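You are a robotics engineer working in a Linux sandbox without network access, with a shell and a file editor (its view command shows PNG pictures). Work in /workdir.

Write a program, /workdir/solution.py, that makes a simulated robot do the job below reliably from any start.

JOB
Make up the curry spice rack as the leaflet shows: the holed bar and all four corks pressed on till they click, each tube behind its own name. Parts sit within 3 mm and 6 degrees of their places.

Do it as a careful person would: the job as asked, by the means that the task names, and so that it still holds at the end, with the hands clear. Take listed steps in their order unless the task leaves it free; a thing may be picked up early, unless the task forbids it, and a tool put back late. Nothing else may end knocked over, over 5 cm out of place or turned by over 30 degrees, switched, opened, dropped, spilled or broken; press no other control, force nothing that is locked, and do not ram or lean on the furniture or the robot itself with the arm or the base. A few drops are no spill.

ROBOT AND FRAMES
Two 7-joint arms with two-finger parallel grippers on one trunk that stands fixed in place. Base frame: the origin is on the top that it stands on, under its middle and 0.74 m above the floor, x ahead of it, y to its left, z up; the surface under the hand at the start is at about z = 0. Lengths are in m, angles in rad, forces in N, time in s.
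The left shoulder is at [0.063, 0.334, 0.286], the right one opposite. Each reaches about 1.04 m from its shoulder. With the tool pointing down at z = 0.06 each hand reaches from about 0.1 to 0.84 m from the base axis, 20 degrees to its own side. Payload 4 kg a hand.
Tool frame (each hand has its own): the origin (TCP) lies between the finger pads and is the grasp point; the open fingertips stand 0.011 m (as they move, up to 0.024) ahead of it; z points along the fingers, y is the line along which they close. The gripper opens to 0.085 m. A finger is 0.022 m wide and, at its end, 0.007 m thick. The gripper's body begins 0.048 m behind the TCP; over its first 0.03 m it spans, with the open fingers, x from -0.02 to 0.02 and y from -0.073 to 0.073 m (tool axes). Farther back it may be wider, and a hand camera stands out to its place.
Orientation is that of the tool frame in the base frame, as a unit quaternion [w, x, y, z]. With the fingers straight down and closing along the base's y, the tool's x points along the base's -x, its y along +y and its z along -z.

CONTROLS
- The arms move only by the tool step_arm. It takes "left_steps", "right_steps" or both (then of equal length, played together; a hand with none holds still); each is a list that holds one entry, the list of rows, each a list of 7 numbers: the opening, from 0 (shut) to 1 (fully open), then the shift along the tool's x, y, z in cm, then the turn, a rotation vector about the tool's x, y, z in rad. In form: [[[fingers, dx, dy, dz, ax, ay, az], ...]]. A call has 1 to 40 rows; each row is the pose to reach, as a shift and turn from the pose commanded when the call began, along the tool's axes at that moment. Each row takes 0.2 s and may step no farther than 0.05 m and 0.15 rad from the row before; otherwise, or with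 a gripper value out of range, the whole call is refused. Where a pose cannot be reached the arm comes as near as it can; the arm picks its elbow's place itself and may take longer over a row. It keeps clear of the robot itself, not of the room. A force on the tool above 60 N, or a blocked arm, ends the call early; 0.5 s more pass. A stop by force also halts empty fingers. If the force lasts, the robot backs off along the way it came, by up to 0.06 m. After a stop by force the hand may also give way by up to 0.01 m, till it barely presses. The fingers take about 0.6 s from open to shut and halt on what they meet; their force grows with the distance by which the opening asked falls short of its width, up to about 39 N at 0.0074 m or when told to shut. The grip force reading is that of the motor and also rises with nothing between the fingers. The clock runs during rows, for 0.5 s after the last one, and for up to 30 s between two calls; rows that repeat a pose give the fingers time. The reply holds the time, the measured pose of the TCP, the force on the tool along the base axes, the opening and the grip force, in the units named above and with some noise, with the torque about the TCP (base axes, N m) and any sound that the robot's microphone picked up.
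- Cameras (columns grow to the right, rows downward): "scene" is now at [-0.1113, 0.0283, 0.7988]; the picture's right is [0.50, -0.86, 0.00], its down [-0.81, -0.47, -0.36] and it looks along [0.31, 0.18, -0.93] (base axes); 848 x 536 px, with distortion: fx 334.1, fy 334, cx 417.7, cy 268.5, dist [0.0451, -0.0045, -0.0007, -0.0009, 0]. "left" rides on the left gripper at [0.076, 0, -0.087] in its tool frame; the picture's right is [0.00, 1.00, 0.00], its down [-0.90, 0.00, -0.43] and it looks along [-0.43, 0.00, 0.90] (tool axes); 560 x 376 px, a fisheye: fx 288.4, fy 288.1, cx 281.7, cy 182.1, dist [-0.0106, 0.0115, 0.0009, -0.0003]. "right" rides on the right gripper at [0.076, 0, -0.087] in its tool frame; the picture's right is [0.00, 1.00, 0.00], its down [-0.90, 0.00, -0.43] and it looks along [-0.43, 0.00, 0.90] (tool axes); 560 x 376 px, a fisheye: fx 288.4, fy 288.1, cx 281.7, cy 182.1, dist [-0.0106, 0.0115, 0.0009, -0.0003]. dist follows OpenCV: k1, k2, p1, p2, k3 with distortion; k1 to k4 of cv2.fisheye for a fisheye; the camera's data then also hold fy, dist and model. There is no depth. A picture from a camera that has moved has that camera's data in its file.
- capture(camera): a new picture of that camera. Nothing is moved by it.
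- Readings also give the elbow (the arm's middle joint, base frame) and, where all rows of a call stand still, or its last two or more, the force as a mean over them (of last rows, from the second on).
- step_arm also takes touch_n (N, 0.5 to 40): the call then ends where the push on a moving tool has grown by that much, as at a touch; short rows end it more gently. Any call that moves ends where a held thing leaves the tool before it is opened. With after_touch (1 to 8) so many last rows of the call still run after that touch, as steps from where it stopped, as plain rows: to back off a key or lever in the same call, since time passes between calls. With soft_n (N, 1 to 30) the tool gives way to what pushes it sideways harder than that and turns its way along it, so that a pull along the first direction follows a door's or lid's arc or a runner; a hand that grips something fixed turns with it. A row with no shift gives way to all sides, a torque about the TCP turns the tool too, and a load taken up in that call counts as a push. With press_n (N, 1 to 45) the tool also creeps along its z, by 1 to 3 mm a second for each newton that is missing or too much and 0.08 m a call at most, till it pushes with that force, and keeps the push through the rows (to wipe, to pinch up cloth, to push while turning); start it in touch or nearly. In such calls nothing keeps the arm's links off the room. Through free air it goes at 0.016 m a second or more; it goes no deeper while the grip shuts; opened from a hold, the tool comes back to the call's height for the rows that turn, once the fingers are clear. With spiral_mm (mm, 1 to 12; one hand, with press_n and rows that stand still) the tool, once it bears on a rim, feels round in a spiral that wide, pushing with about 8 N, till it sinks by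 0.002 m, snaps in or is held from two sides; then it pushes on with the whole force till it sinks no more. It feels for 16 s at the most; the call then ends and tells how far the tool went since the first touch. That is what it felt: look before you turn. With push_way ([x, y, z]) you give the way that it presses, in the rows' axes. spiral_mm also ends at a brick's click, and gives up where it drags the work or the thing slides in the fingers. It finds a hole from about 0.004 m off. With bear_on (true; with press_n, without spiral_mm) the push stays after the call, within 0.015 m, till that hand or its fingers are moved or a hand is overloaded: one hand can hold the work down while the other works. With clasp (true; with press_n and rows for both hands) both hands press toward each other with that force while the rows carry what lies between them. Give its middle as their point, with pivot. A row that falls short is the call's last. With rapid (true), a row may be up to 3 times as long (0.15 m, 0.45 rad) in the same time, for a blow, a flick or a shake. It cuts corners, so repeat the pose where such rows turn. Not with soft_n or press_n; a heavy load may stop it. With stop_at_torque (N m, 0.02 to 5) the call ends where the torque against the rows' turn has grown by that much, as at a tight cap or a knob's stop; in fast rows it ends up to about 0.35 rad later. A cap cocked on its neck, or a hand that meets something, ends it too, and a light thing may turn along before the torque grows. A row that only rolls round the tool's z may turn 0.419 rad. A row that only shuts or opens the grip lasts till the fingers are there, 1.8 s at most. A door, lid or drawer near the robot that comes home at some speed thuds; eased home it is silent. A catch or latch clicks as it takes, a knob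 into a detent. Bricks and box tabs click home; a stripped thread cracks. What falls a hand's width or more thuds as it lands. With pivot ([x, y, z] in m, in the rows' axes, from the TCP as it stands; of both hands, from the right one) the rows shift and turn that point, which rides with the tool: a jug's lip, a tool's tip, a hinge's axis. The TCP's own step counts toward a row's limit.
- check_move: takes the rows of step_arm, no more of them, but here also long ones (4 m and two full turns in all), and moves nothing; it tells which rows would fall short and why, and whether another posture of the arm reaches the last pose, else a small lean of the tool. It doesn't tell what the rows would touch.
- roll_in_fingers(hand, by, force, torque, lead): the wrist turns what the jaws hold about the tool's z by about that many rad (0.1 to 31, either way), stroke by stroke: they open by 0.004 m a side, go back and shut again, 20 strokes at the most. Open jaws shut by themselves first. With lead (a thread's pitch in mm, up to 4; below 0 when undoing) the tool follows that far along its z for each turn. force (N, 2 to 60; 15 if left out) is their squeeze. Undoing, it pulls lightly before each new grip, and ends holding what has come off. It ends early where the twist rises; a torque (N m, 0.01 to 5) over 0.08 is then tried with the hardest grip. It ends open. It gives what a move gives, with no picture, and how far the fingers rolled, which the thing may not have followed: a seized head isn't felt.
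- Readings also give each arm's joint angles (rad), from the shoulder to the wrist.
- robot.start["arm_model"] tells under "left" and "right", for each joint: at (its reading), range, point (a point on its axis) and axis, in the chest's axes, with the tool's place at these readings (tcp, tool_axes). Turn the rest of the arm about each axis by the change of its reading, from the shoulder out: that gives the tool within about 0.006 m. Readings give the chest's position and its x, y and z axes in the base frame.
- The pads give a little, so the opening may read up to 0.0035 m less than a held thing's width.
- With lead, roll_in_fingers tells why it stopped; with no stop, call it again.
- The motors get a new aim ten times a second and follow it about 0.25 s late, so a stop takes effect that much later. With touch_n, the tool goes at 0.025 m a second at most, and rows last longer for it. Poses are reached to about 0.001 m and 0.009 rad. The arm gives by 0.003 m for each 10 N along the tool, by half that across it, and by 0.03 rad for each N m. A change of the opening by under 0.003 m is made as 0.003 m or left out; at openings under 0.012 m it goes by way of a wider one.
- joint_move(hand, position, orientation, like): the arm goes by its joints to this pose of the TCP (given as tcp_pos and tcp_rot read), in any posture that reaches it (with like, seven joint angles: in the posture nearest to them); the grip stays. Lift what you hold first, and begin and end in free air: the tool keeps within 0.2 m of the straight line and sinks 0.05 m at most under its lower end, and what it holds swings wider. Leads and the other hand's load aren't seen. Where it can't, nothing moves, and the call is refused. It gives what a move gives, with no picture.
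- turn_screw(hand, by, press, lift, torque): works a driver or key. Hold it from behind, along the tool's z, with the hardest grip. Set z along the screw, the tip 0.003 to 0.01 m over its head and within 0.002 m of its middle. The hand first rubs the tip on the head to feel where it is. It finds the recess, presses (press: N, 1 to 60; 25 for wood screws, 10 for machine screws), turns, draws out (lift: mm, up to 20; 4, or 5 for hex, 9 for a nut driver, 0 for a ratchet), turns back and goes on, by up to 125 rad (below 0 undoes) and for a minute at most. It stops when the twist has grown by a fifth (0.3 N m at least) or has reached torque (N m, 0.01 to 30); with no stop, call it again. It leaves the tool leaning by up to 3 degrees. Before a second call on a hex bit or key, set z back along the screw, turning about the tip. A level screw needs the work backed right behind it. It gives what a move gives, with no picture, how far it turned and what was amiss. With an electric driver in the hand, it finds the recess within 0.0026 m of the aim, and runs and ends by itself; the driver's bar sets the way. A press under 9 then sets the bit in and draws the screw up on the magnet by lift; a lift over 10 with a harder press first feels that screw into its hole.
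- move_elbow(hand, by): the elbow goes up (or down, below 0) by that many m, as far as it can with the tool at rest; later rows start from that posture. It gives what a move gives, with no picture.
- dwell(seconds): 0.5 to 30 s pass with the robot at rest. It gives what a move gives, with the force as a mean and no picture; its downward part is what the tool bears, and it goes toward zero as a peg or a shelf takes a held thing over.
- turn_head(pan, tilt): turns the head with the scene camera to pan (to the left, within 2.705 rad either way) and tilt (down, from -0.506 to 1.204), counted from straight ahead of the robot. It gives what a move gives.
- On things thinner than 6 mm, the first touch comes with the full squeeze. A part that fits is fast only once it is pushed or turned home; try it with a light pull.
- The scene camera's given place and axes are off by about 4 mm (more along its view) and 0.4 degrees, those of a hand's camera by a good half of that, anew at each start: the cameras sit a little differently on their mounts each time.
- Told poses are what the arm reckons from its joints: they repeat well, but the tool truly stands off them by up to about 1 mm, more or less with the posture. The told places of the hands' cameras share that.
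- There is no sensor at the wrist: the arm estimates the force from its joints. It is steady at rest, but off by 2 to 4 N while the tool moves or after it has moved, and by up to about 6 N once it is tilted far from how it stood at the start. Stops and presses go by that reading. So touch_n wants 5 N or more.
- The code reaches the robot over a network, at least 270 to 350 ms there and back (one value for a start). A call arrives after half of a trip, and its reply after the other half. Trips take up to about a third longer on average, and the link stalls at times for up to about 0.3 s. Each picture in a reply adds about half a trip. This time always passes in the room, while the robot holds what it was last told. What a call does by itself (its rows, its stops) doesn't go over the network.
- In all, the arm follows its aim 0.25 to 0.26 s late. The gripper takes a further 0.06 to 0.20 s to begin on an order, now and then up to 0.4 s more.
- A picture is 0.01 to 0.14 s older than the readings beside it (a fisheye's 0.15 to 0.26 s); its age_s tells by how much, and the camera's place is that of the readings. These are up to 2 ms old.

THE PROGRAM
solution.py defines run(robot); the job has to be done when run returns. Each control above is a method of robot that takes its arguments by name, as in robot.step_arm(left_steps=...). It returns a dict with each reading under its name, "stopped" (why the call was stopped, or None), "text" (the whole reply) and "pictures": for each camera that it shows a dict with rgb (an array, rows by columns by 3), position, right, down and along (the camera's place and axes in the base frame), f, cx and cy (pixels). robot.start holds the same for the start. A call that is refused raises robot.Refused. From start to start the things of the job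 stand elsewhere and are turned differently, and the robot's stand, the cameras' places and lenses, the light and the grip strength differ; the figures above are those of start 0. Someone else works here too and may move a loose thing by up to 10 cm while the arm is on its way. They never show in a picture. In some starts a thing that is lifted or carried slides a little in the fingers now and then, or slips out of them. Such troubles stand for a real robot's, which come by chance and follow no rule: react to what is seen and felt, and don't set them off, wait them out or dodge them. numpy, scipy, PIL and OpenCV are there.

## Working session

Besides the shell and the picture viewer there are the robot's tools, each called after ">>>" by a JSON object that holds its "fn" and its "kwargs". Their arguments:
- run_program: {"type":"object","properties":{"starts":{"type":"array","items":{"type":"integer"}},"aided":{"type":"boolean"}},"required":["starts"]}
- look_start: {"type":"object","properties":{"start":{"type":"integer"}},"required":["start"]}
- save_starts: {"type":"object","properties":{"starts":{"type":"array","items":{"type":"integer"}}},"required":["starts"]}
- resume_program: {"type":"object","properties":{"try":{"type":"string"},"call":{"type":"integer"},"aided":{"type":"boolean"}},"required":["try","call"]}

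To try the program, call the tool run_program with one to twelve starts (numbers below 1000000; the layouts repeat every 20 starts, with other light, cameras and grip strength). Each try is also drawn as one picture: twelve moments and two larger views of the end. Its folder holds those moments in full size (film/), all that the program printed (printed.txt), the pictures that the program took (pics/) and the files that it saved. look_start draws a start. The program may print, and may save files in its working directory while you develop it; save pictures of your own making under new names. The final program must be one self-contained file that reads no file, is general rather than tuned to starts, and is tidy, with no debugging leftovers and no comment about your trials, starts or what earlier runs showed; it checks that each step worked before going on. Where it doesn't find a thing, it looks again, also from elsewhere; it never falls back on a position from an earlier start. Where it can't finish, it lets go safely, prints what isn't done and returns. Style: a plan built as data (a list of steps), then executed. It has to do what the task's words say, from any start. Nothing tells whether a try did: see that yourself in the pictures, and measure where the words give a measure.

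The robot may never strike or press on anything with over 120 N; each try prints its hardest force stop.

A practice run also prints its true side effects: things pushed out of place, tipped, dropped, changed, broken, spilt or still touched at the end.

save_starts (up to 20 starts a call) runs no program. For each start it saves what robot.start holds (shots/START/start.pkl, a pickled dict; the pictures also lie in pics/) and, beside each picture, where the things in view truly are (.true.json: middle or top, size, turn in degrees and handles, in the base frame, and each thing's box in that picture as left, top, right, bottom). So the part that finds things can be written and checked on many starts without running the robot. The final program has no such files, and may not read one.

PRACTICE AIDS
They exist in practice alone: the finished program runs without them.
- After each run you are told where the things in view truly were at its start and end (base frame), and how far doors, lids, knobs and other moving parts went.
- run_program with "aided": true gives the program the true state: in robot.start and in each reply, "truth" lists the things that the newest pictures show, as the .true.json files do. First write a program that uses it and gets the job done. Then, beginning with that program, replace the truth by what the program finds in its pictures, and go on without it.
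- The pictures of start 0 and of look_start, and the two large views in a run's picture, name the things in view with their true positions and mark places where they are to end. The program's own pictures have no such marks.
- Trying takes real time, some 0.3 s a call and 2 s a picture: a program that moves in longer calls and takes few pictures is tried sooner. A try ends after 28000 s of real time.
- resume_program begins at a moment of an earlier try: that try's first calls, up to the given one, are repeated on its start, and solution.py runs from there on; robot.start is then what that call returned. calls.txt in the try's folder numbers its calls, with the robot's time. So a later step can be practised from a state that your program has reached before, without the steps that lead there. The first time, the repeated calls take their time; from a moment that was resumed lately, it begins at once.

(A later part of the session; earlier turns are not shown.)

```bash
cd /workdir/dev; cat p7_job.py
```

```text
# ---------------------------------------------------------------- the job

TRIES = 8
HAND_OVER = (0.45, 0, 0.45)
PRESS_FORCES = (15, 20, 25, 30, 35, 40, 45)
LABEL_SLACK = np.radians(2.6)
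IN_FINGERS = (0.0004, 0.0005, 0.001, 0.003, 0.01, 0.005)
# Where to aim, in the rack's axes, each time that a part doesn't go in.
AIMS = [(0, 0)] * 2 + [circle(0.0015, 0, 6)[k][:2] for k in (0, 2, 4, 3, 5, 1)]


class Job:
    """The steps of the plan. Each may be begun again after a setback."""

    def __init__(self, robot):
        self.rig = Rig(robot)
        self.table = self.rig.table
        self.calibrated, self.written_off = False, set()
        self.grasp, self.tried = None, []
        # The seats that the part in hand may fall into, and the parts that have clicked.
        self.near_seats, self.clicked = [], set()

    @property
    def rack(self):
        return self.table.named("rack")[0]

    # ---- finding

    def examine(self, part):
        """Looks closely at a doubtful part; forgets it if it isn't there."""
        seats = [seat for seat in self.near_seats if seat.name == part.name]
        for _ in range(2):
            place = part.middle
            part.local, part.holder = part.pose, None
            if not self.table.locate(self.rig.close_views(part), part, seats):
                self.table.forget(part)
                return
            if norm((part.middle - place)[:2]) < 0.04:
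                break
        part.doubtful = False

    def clear_doubts(self, view, examined):
        """Examines the doubtful parts, and patches in a view that may be missing ones."""
        for part in self.table.loose():
            if part.doubtful and KINDS[part.name].colour:
                self.examine(part)
        for name in sorted(self.table.missing() - self.written_off):
            for place in self.table.patches(view, name)[:2] if KINDS[name].colour else []:
                if name in self.table.missing() and all(norm(place - p) > 0.03 for p in examined):
                    examined.append(place)
                    part = self.table.add(name, (*place[:2], 0))
                    part.doubtful = True
                    self.examine(part)

    def survey(self, *needed):
        """Looks till all things are accounted for, or at the least the needed ones."""
        self.written_off -= set(needed)
        examined = []
        for view in self.rig.views():
            for thing in self.table.take_stock(view):
                thing.doubtful = self.calibrated and thing.name in HANDLING
            if self.calibrated:
                self.clear_doubts(view, examined)
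            if self.table.missing() <= self.written_off:
                break
        self.rig.park_all()
        self.written_off = self.table.missing()
        for name in needed:
            if all(thing.doubtful for thing in self.table.named(name)):
                raise Setback(f"the {name} can't be found")

    # ---- taking

    def home_in(self, grasp):
        """Brings the hand before a standing part, by its own pictures. Gives the pose to grip."""
        hand, part = grasp.hand, grasp.part
        root, name, planned = part.holder or part, part.name, part.pose
        for _ in range(2):
            view = hand.look()
            if (not self.table.measure(view, root)
                    or name == "bar" and not self.table.rings_show([view], part)):
                root.doubtful = True
                raise Setback(f"the {root.name} doesn't show as it should")
            for thing in self.table.loose():
                if thing is not root and thing.name in STOCK and not thing.doubtful \
                        and thing.distance(part.middle[None]) < 0.12:
                    self.table.recheck(view, thing)
            if root is not part:
                self.table.name_tubes(view, root)
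            tool = part.pose @ inv(planned) @ grasp.tool
            if (part.name != name or norm((tool - grasp.tool)[:3, 3]) > 0.02
                    or not self.table.missing() <= self.written_off
                    or self.table.clearance(apply(tool, hand.points()), [part]) < 0):
                raise Setback(f"things round the {name} are no longer as they were")
            hand.follow([shifted(tool, BACK_OFF * grasp.lift / norm(grasp.lift))], 0.025)
        return tool

    def take(self, grasp):
        hand, part = grasp.hand, grasp.part
        tool, lifted = grasp.tool, shifted(grasp.tool, grasp.lift)
        self.tried.append(grasp)
        hand.opening = opening = grasp.grip.width + grasp.grip.room
        if part.stands:
            self.rig.travel(hand, arc(hand, lifted, lifted, TRAVEL_HEIGHT)[0])
            tool = self.home_in(grasp)
        else:
            self.rig.travel(hand, lifted)
        if not hand.feel(tool, force=8.0) or hand.is_at(tool, 0.003):
            hand.set_fingers(0.0)
        slack = 0.004 if part.stands else grasp.grip.width - EMPTY_WIDTH
        if hand.opening > 0 or abs(hand.width - grasp.grip.width) > slack:
            (part.holder or part).doubtful = True
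            hand.set_fingers(opening)
            hand.shift(grasp.lift)
            raise Setback(f"the fingers didn't close on the {part.name}")
        self.grasp = grasp._replace(hold=grasp.hold.copy())
        if part.stands:
            self.grasp.hold[[0, 2], 3] = apply(inv(hand.pose), part.place)[[0, 2]]
        if part.holder:
            self.near_seats.append(Thing(part.name, None, part.local, part.holder))
        part.local, part.holder, hand.load = self.grasp.hold, hand.gripper, part
        self.clicked.discard(part)
        hand.shift(grasp.lift, 0.01)

    def turn_over(self, giver):
        """Passes the bar to the other hand, which takes it by its other face. Gives that hand."""
        bar, taker = giver.load, self.rig.hands[giver.side > 0]
        self.rig.travel(giver, tool_pose(HAND_OVER, giver.side * PI / 2, -PI / 2))
        x = apply(inv(bar.pose), HAND_OVER)[0]
        pads = apply(bar.pose, (x - np.copysign(0.045, x), 0, HANDLING["bar"].height))
        tool = tool_pose(pads, taker.side * PI / 2, -PI / 2) @ frame(-0.01 * UP)
        taker.opening = MAX_OPENING
        taker.follow(self.rig.way(taker, tool @ frame(-0.1 * UP)))
        taker.follow([tool], 0.01)
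        taker.set_fingers(0.0)
        hold = inv(taker.pose) @ bar.pose
        giver.let_go(MAX_OPENING)
        bar.local, bar.holder, taker.load = hold, taker.gripper, bar
        giver.shift(-0.1 * giver.aim[:3, 2])
        return taker

    def set_down(self, hand):
        """Sets the hand's load down at a free place on the table."""
        part = hand.load
        lean = lean_of(self.grasp.tool) + self.grasp.grip.righting
        if part.name == "bar" and part.local[2, 2] > 0.98 and hand.width > BAR_WIDTH - 0.004:
            hand, lean = self.turn_over(hand), 0
        options = restings(self.table, hand, part, part.local, lean, self.table.free_places(part))
        options.sort(key=lambda pair: not can_be_righted(self.rig, part, pair[1] @ part.local))
        for _, tool in options[:30]:
            above = shifted(tool, BACK_OFF * UP)
            if hand.can_follow(self.rig.way(hand, above) + [tool]):
                break
        else:
            raise Setback(f"there is no room to set the {part.name} down")
        self.rig.travel(hand, above)
        hand.feel(shifted(tool, -0.004 * UP), 0.003, 6.0)
        on_edge = part.name == "bar" and hand.width < BAR_HEIGHT + 0.004
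        hand.let_go(hand.width + self.grasp.grip.room)
        if on_edge:
            hand.shift(0.025 * UP)
            hand.shift(0.01 * UP - 0.03 * part.pose[:3, 2], 0.004)
        hand.shift(-BACK_OFF * hand.aim[:3, 2], 0.008)

    def fetch(self, seat):
        """Takes a part for a seat; one that lies badly is first stood at a free place."""
        for _ in range(6):
            self.survey("rack", seat.name)
            if self.part_on(seat):
                return
            self.near_seats = [seat]
            parts = [p for p in self.table.named(seat.name) if p not in self.table.family(self.rack)]
            if not parts:
                raise Setback(f"no {seat.name} can be found")
            fallen = [part for part in parts if not part.stands]
            grasp = best_move(self.rig, (move for part in parts if part.stands
                                         for move in moves_to_seat(self.rig, part, seat)), self.tried)
            if grasp:
                self.take(grasp)
                return
            for chosen, grips in ((fallen, righting_grips), (parts, shifting_grips)):
                moves = (move for part in chosen for move in moves_to_table(self.rig, part, grips))
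                grasp = grasp or best_move(self.rig, moves, self.tried)
            if grasp is None:
                for part in parts:
                    part.doubtful = part.holder is None
                break
            self.take(grasp)
            self.set_down(grasp.hand)
        raise Setback(f"no hand can take the {seat.name} as it lies")

    # ---- putting

    def seat_for(self, name, spice):
        if name == "bar":
            return Thing(name, None, frame(POST_TOP * UP), self.rack)
        if name == "tube":
            place = (HOLE_X[SPICES.index(spice)], 0, POCKET_FLOOR)
            return Thing(spice, None, frame(place), self.rack)
        return Thing(name, None, frame((TUBE_HEIGHT - PLUG_HEIGHT) * UP), *self.table.named(spice))

    def part_on(self, seat):
        return next((p for p in self.table.named(seat.name) if p.holder is seat.holder), None)

    def measure_load(self, hand, view):
        """Measures how the load sits in the fingers, in which it may have slid or swung."""
        part, hold = hand.load, self.grasp.hold
        others, pads = self.table.others([part]), apply(hold, HANDLING[part.name].height * UP)
        slides = np.arange(0, 0.028 if part.name in SPICES else 0.011, 0.0025)
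        for swings in ((0,), (-0.05, 0.05, -0.1, 0.1, -0.17, 0.17)):
            fits = []
            for swing, slide in itertools.product(swings, slides):
                start = shifted(about(pads, frame(pitch=swing)) @ hold, -slide * hand.pose[2, :3])
                part.local = start
                match = fit([view], [part], others, IN_FINGERS, pads)
                fits.append((match - 0.1 * (slide > 0), part.local))
            match, part.local = max(fits, key=lambda pair: pair[0])
            log('held', part, match, hold, np.round([f[0] for f in fits[:12]], 2))  # DEV
            if match > GOOD_MATCH:
                return
        part.local = hold
        raise Setback(f"the {part.name} doesn't show in the fingers as it should")

    def look_at_seat(self, hand):
        view, before = hand.look(), self.rack.place
        if not self.table.measure(view, self.rack):
            self.rack.doubtful = True
        if self.rack.doubtful or norm(self.rack.place - before) > 0.015:
            raise Setback("the rack is no longer where it was")
        return view

    def stations(self, hand, seat):
        """Two poses of the load beside its seat, high and low, that leave the rack in sight."""
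        part, options = hand.load, []
        low = HANDLING[part.name].entry + 0.022
        top = max(hull[:, 2].max() for p in self.table.family(self.rack) for hull in p.hulls())
        high = max(low, top + 0.025 - seat.place[2])
        for (cost, turn), y, z in itertools.product(
                seatings(self.table, hand, part, part.local, seat),
                (-0.06, 0.06, -0.035, 0.035), (low, low + 0.05)):
            poses = [frame((0, y, max(z, high)), turn), frame((0, y, z), turn),
                     frame(z * UP, turn), frame(yaw=turn)]
            tools = [seat.pose @ pose @ inv(part.local) for pose in poses]
            if min(self.rig.gap(hand, tool) for tool in tools[:3]) > 0.01:
                cost += (hand.strain(tools[1]) + 40 * (z - abs(y))
                         + 4 * norm((tools[0] - hand.aim)[:2, 3]))
                options.append((cost, poses, tools))
        for cost, poses, tools in sorted(options, key=lambda option: option[0])[:20]:
            if np.isfinite(cost) and hand.can_follow(self.rig.way(hand, tools[0]) + tools[1:]):
                return poses[:2]
        raise Setback(f"the {hand.name} hand can't bring the {part.name} to its seat")

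    def put(self, hand, seat):
        """Puts the hand's load on its seat, by sight from beside it and then by touch."""
        part, handling = hand.load, HANDLING[seat.name]
        high, low = self.stations(hand, seat)

        def tool(pose):
            return seat.pose @ pose @ inv(part.local)

        self.rig.travel(hand, tool(high))
        self.measure_load(hand, self.look_at_seat(hand))
        for x, y in AIMS:
            for _ in range(4):
                hand.follow([tool(low)], 0.02)
                self.measure_load(hand, self.look_at_seat(hand))
                if hand.is_at(tool(low), 0.003):
                    break
            hand.follow([tool(frame((x, y, low[2, 3]), yaw_of(low)))], 0.02)
            clicks = hand.clicks
            touched = hand.feel(tool(frame((x, y, -0.006), yaw_of(low))), 0.003)
            short = part.place[2] - seat.place[2]
            log('short', round(short * 1000, 1), touched, hand.force)  # DEV
            if hand.clicks > clicks:
                self.clicked.add(part)
            if part in self.clicked or (touched and short < (0.008 if part.name == "cork" else 0.005)):
                hand.let_go(handling.width + FINGER_ROOM)
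                part.local, part.holder, part.doubtful = seat.local, seat.holder, False
                hand.shift(OVER_SEAT * UP)
                return
            hand.shift((low[2, 3] - short) * UP)
        raise Setback(f"the {part.name} doesn't go onto its seat")

    def unseat(self, part, reason):
        part.local, part.holder, part.doubtful = part.pose, None, True
        raise Setback(f"the {part.name} {reason}")

    def hover(self, part, options, height):
        """Brings a hand over a fitted part. Gives it, and its pose on the part."""
        def effort(option):
            cost, hand, tool = option
            return cost + norm(hand.polar(tool) - hand.polar(hand.aim))

        for cost, hand, tool in sorted(options, key=effort)[:20]:
            above = shifted(tool, height * UP)
            self.rig.park_all(but=hand)
            way = [above] if hand.is_at(above, 0.03) else self.rig.way(hand, above)
            if np.isfinite(cost) and hand.can_follow(way + [tool, shifted(tool, 0.05 * UP)]):
                hand.follow(way)
                return hand, inv(part.pose) @ tool
        raise Setback(f"no hand can get at the {part.name}")

    # ---- the steps of the plan

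    def get_ready(self):
        for hand in self.rig.hands:
            hand.unwind()
        view = self.rig.scene_view()
        self.table.take_stock(view)
        while len(self.table.named("tin")) < len(SPICES) and self.table.discover(view, "tin"):
            pass

    def calibrate(self, camera):
        if camera == "scene":
            self.rig.calibrate_scene(self.rack)
            self.calibrated = True
        else:
            self.survey("rack")
            self.rig.calibrate_hand(self.rig.hands[camera == "right"], self.rack)

    def fit(self, name, spice=None):
        """Puts a part on its seat, and sees that it is there."""
        seat = self.seat_for(name, spice)
        if not self.part_on(seat):
            self.fetch(seat)
        if self.part_on(seat):
            return
        hand, part = self.grasp.hand, self.grasp.part
        try:
            self.put(hand, seat)
        except Setback:
            log('once', __import__('sys').exc_info()[1])  # DEV
            if hand.load is None or self.rack.doubtful:
                raise
            self.put(hand, seat)
        if self.table.seated_match([self.look_at_seat(hand)], part, seat) < GOOD_MATCH:
            self.unseat(part, "doesn't show on its seat")

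    def face_label(self, spice):
        """Turns a seated tube, stroke by stroke, till its label faces the front."""
        self.fit("tube", spice)
        tube, opening = self.table.named(spice)[0], 2 * TUBE_RADIUS + FINGER_ROOM
        hand, pose = self.hover(tube, turnings(self.rig, tube), OVER_SEAT)

        def tool(turn, height=0.0):
            return tube.pose @ frame(height * UP, turn) @ pose

        swing = widest_swing(self.table, hand, tube, tool(0))
        for _ in range(int(PI / (2 * swing)) + 3):
            turn = self.table.label_turn(self.look_at_seat(hand), tube)
            log('label', tube, np.degrees(turn), tube.local, swing)  # DEV
            if abs(turn) < LABEL_SLACK:
                return
            half, hand.opening = np.clip(turn / 2, -swing, swing), opening
            hand.follow([tool(half, OVER_SEAT)])
            if hand.feel(tool(half), force=8.0) and not hand.is_at(tool(half), 0.003):
                hand.follow([tool(half, OVER_SEAT)])
                break
            hand.set_fingers(0.0)
            hand.follow([tool(-half)])
            hand.set_fingers(opening)
            hand.follow([tool(-half, OVER_SEAT), tool(0, OVER_SEAT)], 0.015)
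        raise Setback(f"the {spice} tube doesn't turn as it should")

    def press(self, name, spice=None):
        """Presses a part down with the shut fingers, ever harder till it clicks."""
        self.fit(name, spice)
        part = self.part_on(self.seat_for(name, spice))
        hand, pose = self.hover(part, pressings(self.rig, part), 0.03)
        self.look_at_seat(hand)
        tool, clicks, entry = part.pose @ pose, hand.clicks, HANDLING[name].entry
        hand.set_fingers(0.0)
        hand.follow([shifted(tool, 0.02 * UP)])
        touched = hand.feel(shifted(tool, -0.008 * UP), 0.003)
        for force in PRESS_FORCES if touched else ():
            hand.push(force)
            log('press', force, hand.force, ((hand.pose - tool)[:3, 3] * 1000).round(1), hand.clicks - clicks)  # DEV
            if hand.clicks > clicks:
                self.clicked.add(part)
            if part in self.clicked or not -0.005 < (hand.pose - tool)[2, 3] < entry - 0.002:
                break
        level = touched and -0.005 < (hand.pose - tool)[2, 3] < 0.0025
        hand.shift(0.05 * UP)
        if not level:
            self.unseat(part, "isn't down on its seat")
        if part not in self.clicked:
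            self.unseat(part, "doesn't click")

    def stand_clear(self):
        self.rig.park_all()

    # ---- carrying the plan out

    def free_hands(self):
        for hand in self.rig.hands:
            if hand.load:
                self.set_down(hand)

    def attempt(self, step):
        """Does a step, and begins it again after a setback. Gives the last setback, or None."""
        for _ in range(TRIES if step.vital else 2):
            try:
                self.free_hands()
                step.action(self, *step.details)
                return None
            except (Setback, self.rig.robot.Refused) as setback:
                log('SETBACK', setback)  # DEV
                reason = setback
        return reason


# The steps after a vital one depend on it.
Step = namedtuple("Step", "words action details vital", defaults=((), True))
PLAN = [
    Step("find the things", Job.get_ready),
    *[Step(f"calibrate the {camera} camera", Job.calibrate, (camera,))
      for camera in ("left", "right", "scene")],
    Step("put the bar on the posts", Job.fit, ("bar",)),
    Step("press the bar on", Job.press, ("bar",)),
    *[step for spice in SPICES for step in (
        Step(f"put the {spice} tube behind its name", Job.fit, ("tube", spice)),
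        Step(f"turn the {spice} label to the front", Job.face_label, (spice,), vital=False))],
    *[step for spice in SPICES for step in (
        Step(f"put a cork on the {spice} tube", Job.fit, ("cork", spice)),
        Step(f"press the {spice} tube's cork on", Job.press, ("cork", spice)))],
    Step("take the hands clear", Job.stand_clear)]


def run(robot):
    robot = Spy(robot)  # DEV
    job = Job(robot)
    robot.job = job  # DEV
    for number, step in enumerate(PLAN):
        log('STEP', step.words)  # DEV
        setback = job.attempt(step)
        if setback:
            print(f"Could not {step.words}: {setback}.")
        if setback and step.vital:
            job.attempt(PLAN[-1])
            print("Not done:", "; ".join(left.words for left in PLAN[number:-1]))
            break
    else:
        print("The rack is made up: the bar and the four corks have clicked.")
    robot.verdict()  # DEV
```

```bash
cd /workdir/dev; cat p4_world.py
```

```text
# ---------------------------------------------------------------- what is where

WORK_AREA = np.array([(-0.12, -0.62), (0.72, 0.68)])
MOVED_AT_MOST = 0.13
ON_TABLE = (0.01, 0.01, 0, 0, 0, 0.1)
ROUND_ON_TABLE = (0.01, 0.01, 0, 0, 0, 0)
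ON_SEAT = (0.0005, 0.0005, 0.0005, 0.003, 0.003, 0.003)
ANYHOW = (0.01, 0.01, 0.01, 0.3, 0.3, 0.3)
ANY_TURN = np.arange(-36, 36) * PI / 36
HALF_TURN = np.arange(-18, 18) * PI / 36
ON_SIDE, ON_EDGE, OVER = frame(pitch=PI / 2), twist((0, 0, 0, PI / 2, 0, 0)), frame(pitch=PI)
BAR_OVER, SPICE_OVER = shifted(OVER, BAR_HEIGHT * UP), shifted(OVER, SPICE_HEIGHT * UP)
GOOD_MATCH, CORK_MATCH = 0.55, 0.69
# How a kind of thing is sought: its shape and usual pose, the yaws to try, how it may be off,
# and the least product of colour score and edge match that is taken for it. A part that can
# fall also has a colour, and other ways to rest on the table.
Kind = namedtuple("Kind", "shape pose turns freedom least colour rests", defaults=(None, ()))
KINDS = {
    "leaflet": Kind(LEAFLET, frame(pitch=LEAFLET_LEAN), np.arange(-15, 16) * 0.04, ON_TABLE, 0.30),
    "rack": Kind(RACK, frame(), ANY_TURN, ON_TABLE, 0.35),
    "block": Kind(BLOCK, frame(yaw=-PI / 2), HALF_TURN, ON_TABLE, 0.40),
    "tin": Kind(TIN, frame(), [0.0], ROUND_ON_TABLE, 0.30),
    "bar": Kind(BAR, frame(), HALF_TURN, ON_TABLE, 0.50, "brown", [ON_EDGE]),
    "cork": Kind(CORK, frame(), [0.0], ROUND_ON_TABLE, 0.52, "spice",
                 [ON_SIDE, frame(pitch=1.2), OVER]),
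    **{spice: Kind(TUBES[spice], frame(), [0.0], ROUND_ON_TABLE, 0.40, spice, [ON_SIDE, OVER])
       for spice in SPICES}}
STOCK = {"leaflet": 1, "rack": 1, "block": 1, "bar": 1, "cork": 4, **dict.fromkeys(SPICES, 1)}


def spice_at_foot(views, tube):
    """How well the pictures show spice, not label or glass, where a tube would have its foot."""
    if tube.name not in SPICES:
        return 0.0
    foot = apply(tube.pose, [0.006 * UP, 0.012 * UP])
    return np.mean([sample(view.colours[tube.name], view.project(foot)) for view in views])


class Table:
    """The things on the table, as far as they have been seen."""

    def __init__(self, hands):
        self.fixed = [Thing("stand", CAMERA_STAND, frame())] + [
            Thing("arm", ARM_FOOT, frame((*hand.shoulder[:2], 0))) for hand in hands]
        self.things = []

    def named(self, name):
        return [thing for thing in self.things if thing.name == name]

    def loose(self):
        return [thing for thing in self.things if thing.holder is None]

    def missing(self):
        return {name for name, count in STOCK.items()
                if sum(not thing.doubtful for thing in self.named(name)) < count}

    def family(self, thing):
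        """The thing and all that sits on it."""
        return [thing] + [part for other in self.things if other.holder is thing
                          for part in self.family(other)]

    def others(self, parts):
        return [thing for thing in self.fixed + self.things if thing not in parts]

    def sure_others(self, parts):
        return [thing for thing in self.others(parts) if not thing.doubtful]

    def forget(self, thing):
        parts = self.family(thing)
        self.things = [other for other in self.things if other not in parts]

    def is_twin(self, thing, others):
        """Whether a thing is only another of its kind, seen twice."""
        return any(other.name == thing.name and norm(other.middle - thing.middle) < 0.02
                   for other in others)

    def clearance(self, points, ignored=(), most=0.05):
        """How near the points come to any thing."""
        gap = most
        for thing in self.others(ignored):
            near = norm(points - thing.place, axis=1) < size_of(thing.shape) + gap
            if near.any():
                gap = min(gap, thing.distance(points[near]))
        return gap

    def free_places(self, part):
        """Some places with room for a part, near the middle where both hands reach."""
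        room = min(size_of(part.shape) + 0.06, 0.13)
        places = sorted(np.array(grid(np.arange(6, 16) * 0.03, np.arange(-11, 12) * 0.03, 0.02)),
                        key=lambda place: 0.06 * norm(place[:2] - (0.3, 0))
                        - self.clearance(place[None], [part], room))
        chosen = []
        for place in places:
            if all(norm(place - other) > 0.07 for other in chosen):
                chosen.append(place)
        return chosen[:6]

    def refine(self, view, thing):
        """Measures a thing that is about where it was. Tells whether its edges were met."""
        parts, before = self.family(thing), thing.local
        match = fit([view], parts, self.sure_others(parts), KINDS[thing.name].freedom)
        log('refine', thing, match, before)  # DEV
        if match < GOOD_MATCH:
            thing.local = before
        return match >= GOOD_MATCH

    def seek(self, view, thing, within=None, freedom=None):
        """Seeks a thing near its last place, or all over. Tells whether it was found."""
        kind, parts, before = KINDS[thing.name], self.family(thing), thing.local
        others = self.sure_others(parts)
        area = WORK_AREA if within is None else thing.place[:2] + [[-within], [within]]
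        reaches = (3, 2, 2) if view.gripper is None else (8, 5, 3, 2)
        best, best_pose = kind.least, before
        for score, pose in search(view, parts, others, area, kind.turns, 5):
            if score > best:
                thing.local = pose
                match = fit([view], parts, others, freedom or kind.freedom, reaches=reaches)
                if score * match > best and not self.is_twin(thing, others):
                    best, best_pose = score * match, thing.local
        thing.local = best_pose
        log('seek', thing, best, before)  # DEV
        return best_pose is not before

    def measure(self, view, thing):
        return self.refine(view, thing) or self.seek(view, thing, MOVED_AT_MOST)

    def is_gone(self, view, thing):
        """Whether the bare table shows where the thing should be."""
        points = np.vstack([apply(thing.pose, spots) for colour, spots in thing.shape.spots.items()
                            if colour not in ("table", "shade", "dim")])
        points = points[view.shows(points, self.others(self.family(thing)))]
        return len(points) > 3 and sample(view.colours["table"], view.project(points)).mean() > 0.4

    def recheck(self, view, thing):
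        """Follows a thing that has been moved; doubts one that should show and doesn't."""
        points = thing.edges(view.eye)[0]
        if view.shows(points, self.others(self.family(thing))).mean() < 0.5:
            return
        before = thing.local
        if not self.measure(view, thing):
            thing.doubtful = self.is_gone(view, thing)
        elif view.gripper is None and norm(thing.place - before[:3, 3]) < 0.01:
            thing.local = before

    def take_stock(self, view):
        """Brings the table up to date with a picture. Gives the things that are new."""
        for thing in self.loose():
            if not thing.doubtful:
                self.recheck(view, thing)
            if thing.doubtful and not KINDS[thing.name].colour:
                thing.doubtful = not self.seek(view, thing)
        known = list(self.things)
        for name in ("leaflet", "rack", "block", "bar", "cork"):
            while len(self.named(name)) < STOCK[name] and self.discover(view, name):
                pass
        return [thing for thing in self.loose() if thing not in known]

    def add(self, name, place=(0, 0, 0)):
        self.things.append(Thing(name, KINDS[name].shape, shifted(KINDS[name].pose, place)))
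        return self.things[-1]

    def discover(self, view, name):
        """Seeks one more thing of a kind. Tells whether there was one."""
        thing = self.add(name)
        if name == "block":
            self.things += [Thing(spice, TUBES["spice"], frame((x, 0, BLOCK_FLOOR)), thing)
                            for spice, x in zip(SPICES, BLOCK_X)]
        found = self.seek(view, thing) and (name != "block" or self.name_tubes(view, thing))
        if not found:
            self.forget(thing)
        return found

    def name_tubes(self, view, block):
        """Names the tubes in the block by the colours of their spices, if these are clear."""
        tubes = self.family(block)[1:]
        body = [(x, y, z) for z in (0.032, 0.04, 0.048, 0.056, SPICE_HEIGHT)
                for x, y, _ in circle(TUBE_RADIUS * (0.5 if z == SPICE_HEIGHT else 1), z)]
        suits = {}
        for tube, spice in itertools.product(tubes, SPICES):
            points = apply(tube.pose, body)
            pixels = view.project(points[view.shows(points, self.others([]), tube)])
            suits[tube, spice] = sample(view.colours[spice], pixels).sum() / (len(pixels) + 1)
        ranked = sorted((-sum(suits[pair] for pair in zip(tubes, order)), order)
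                        for order in itertools.permutations(tube.name for tube in tubes))
        log('tubes', ranked[:2])  # DEV
        if len(tubes) > 1 and ranked[1][0] - ranked[0][0] < 0.2:
            return False
        for tube, spice in zip(tubes, ranked[0][1]):
            tube.name, tube.shape = spice, TUBES[spice]
        return True

    def patches(self, view, name):
        """The places on the table that have a part's colour and no known thing, the best first."""
        kind, covered = KINDS[name], view.covered(self.sure_others([]))
        mask = ((view.colours[kind.colour] > 0.5) & ~covered).astype(np.uint8)
        cell = 0.003
        nx, ny = ((WORK_AREA[1] - WORK_AREA[0]) / cell).astype(int)
        ground = np.full((nx, ny, 3), 0.012)
        ground[..., :2] = WORK_AREA[0] + np.moveaxis(np.indices((nx, ny)), 0, -1) * cell
        pixels = view.project(ground)
        mask = cv2.morphologyEx(sample(mask, pixels), cv2.MORPH_OPEN, np.ones((3, 3)))
        bare = sample(np.maximum(view.colours["table"], 0.7 * covered, dtype=np.float32), pixels)
        count, labels = cv2.connectedComponents(mask)
        found = []
        for label in range(1, count):
            patch = (labels == label).astype(np.uint8)
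            around = cv2.dilate(patch, np.ones((13, 13))) > cv2.dilate(patch, np.ones((7, 7)))
            if 20 < patch.sum() == patch[1:-1, 1:-1].sum() < 2000 and bare[around].mean() > 0.6:
                found.append((min(patch.sum(), 80) * bare[around].mean(), ground[patch > 0].mean(0)))
        return [place for _, place in sorted(found, key=lambda pair: -pair[0])]

    def seated_match(self, views, part, seat):
        """How well the pictures show the part on a seat."""
        double = Thing(part.name, part.shape, seat.pose)
        match = fit(views, [double], self.sure_others([part]), ON_SEAT, reaches=(4, 3, 2))
        log('  seat', double, match, seat.pose)  # DEV
        return match * (norm(double.place - seat.place) < 0.004)

    def label_turn(self, view, tube):
        """By how much the white label of a seated tube is turned from the front."""
        double = Thing(tube.name, tube.shape, tube.pose)
        fit([view], [double], self.sure_others([tube]), ON_SEAT, reaches=(4, 3, 2))
        x, y, _ = apply(inv(double.pose), view.eye)
        angles = np.arctan2(x, -y) + np.linspace(-0.9, 0.9, 101)
        ring = TUBE_RADIUS * np.column_stack([np.sin(angles), -np.cos(angles), 0 * angles])
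        band = apply(double.pose, [ring + z * UP for z in LABEL_HEIGHTS])
        colours = sample(view.rgb, view.project(band)).mean(0) + 1
        blue, turns = colours[:, 2], np.linspace(-PI, PI, 721)
        inside = LABEL_SPAN - abs(wrap(angles - turns[:, None]))
        fill = np.sign(inside) @ (blue / colours.max(1) - 0.6) / len(angles)
        edge = np.diff(np.tanh(inside / 0.05)) @ np.diff(blue) / blue.max()
        return turns[np.argmax(fill + 5 * edge)]

    def rings_show(self, views, bar):
        """Whether the face of the bar that is taken for its top has the brass rings."""
        strengths = [0.0]
        for view in views:
            match = EdgeMatch(view, [bar], self.sure_others([bar]), 3)
            radii = norm(abs(match.points[:, :2]) - (POST_X[1], 0), axis=1)
            strengths.extend((match.met() * match.weights)[abs(radii - RING_RADIUS) < 0.001])
        log('rings', np.mean(strengths), len(strengths))  # DEV
        return np.mean(strengths) > 0.35

    def loose_poses(self, views, part):
        """The poses near its place in which the pictures may show a part: (match, pose)."""
        kind, others = KINDS[part.name], self.sure_others([part])
        double = Thing(part.name, part.shape, part.pose)
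        cloud = Cloud(views, part, kind.colour, others, part.middle)
        for rest in [kind.pose, *kind.rests, None]:
            poses = [pose for score, pose in cloud.guesses(12 if rest is None else 4, rest)
                     if score > 0.2]
            if part.name in SPICES:
                poses += [pose @ SPICE_OVER for pose in poses if rest is None or rest is ON_SIDE]
            for pose in poses:
                double.local = pose @ BAR_OVER if part.name == "bar" and pose[2, 2] < 0 else pose
                match = fit(views, [double], others, ANYHOW if rest is None else ON_TABLE,
                            reaches=(8, 6, 4, 3, 2))
                hull = np.vstack(double.hulls(0.003))
                gap = self.clearance(hull, [thing for thing in self.things if thing not in others])
                log('  guess', double, match, pose, f'gap {gap:.4f}', rest is None)  # DEV
                if (min(gap, hull[:, 2].min()) > (-0.015 if part.name == "bar" else -0.007)
                        and not self.is_twin(double, others) and (rest is not None or gap < 0.02)):
                    yield match - 0.06 * (rest is None), double.local

    def locate(self, views, part, seats=()):
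        """Finds how a part lies near its place, or on one of the seats. Tells whether it did."""
        findings = [(match, Thing(part.name, None, pose))
                    for match, pose in self.loose_poses(views, part)]
        findings += [(self.seated_match(views, part, seat) + 0.05, seat) for seat in seats]
        findings = [(match + 0.3 * spice_at_foot(views, spot), spot) for match, spot in findings
                    if match > (CORK_MATCH if part.name == "cork" else GOOD_MATCH)]
        if findings:
            _, spot = max(findings, key=lambda finding: finding[0])
            part.local, part.holder = spot.local, spot.holder
            if part.name == "bar" and not self.rings_show(views, part):
                part.local, part.holder = part.pose @ BAR_OVER, None
            log('locate', part, _, part.local)  # DEV
        return bool(findings)
```

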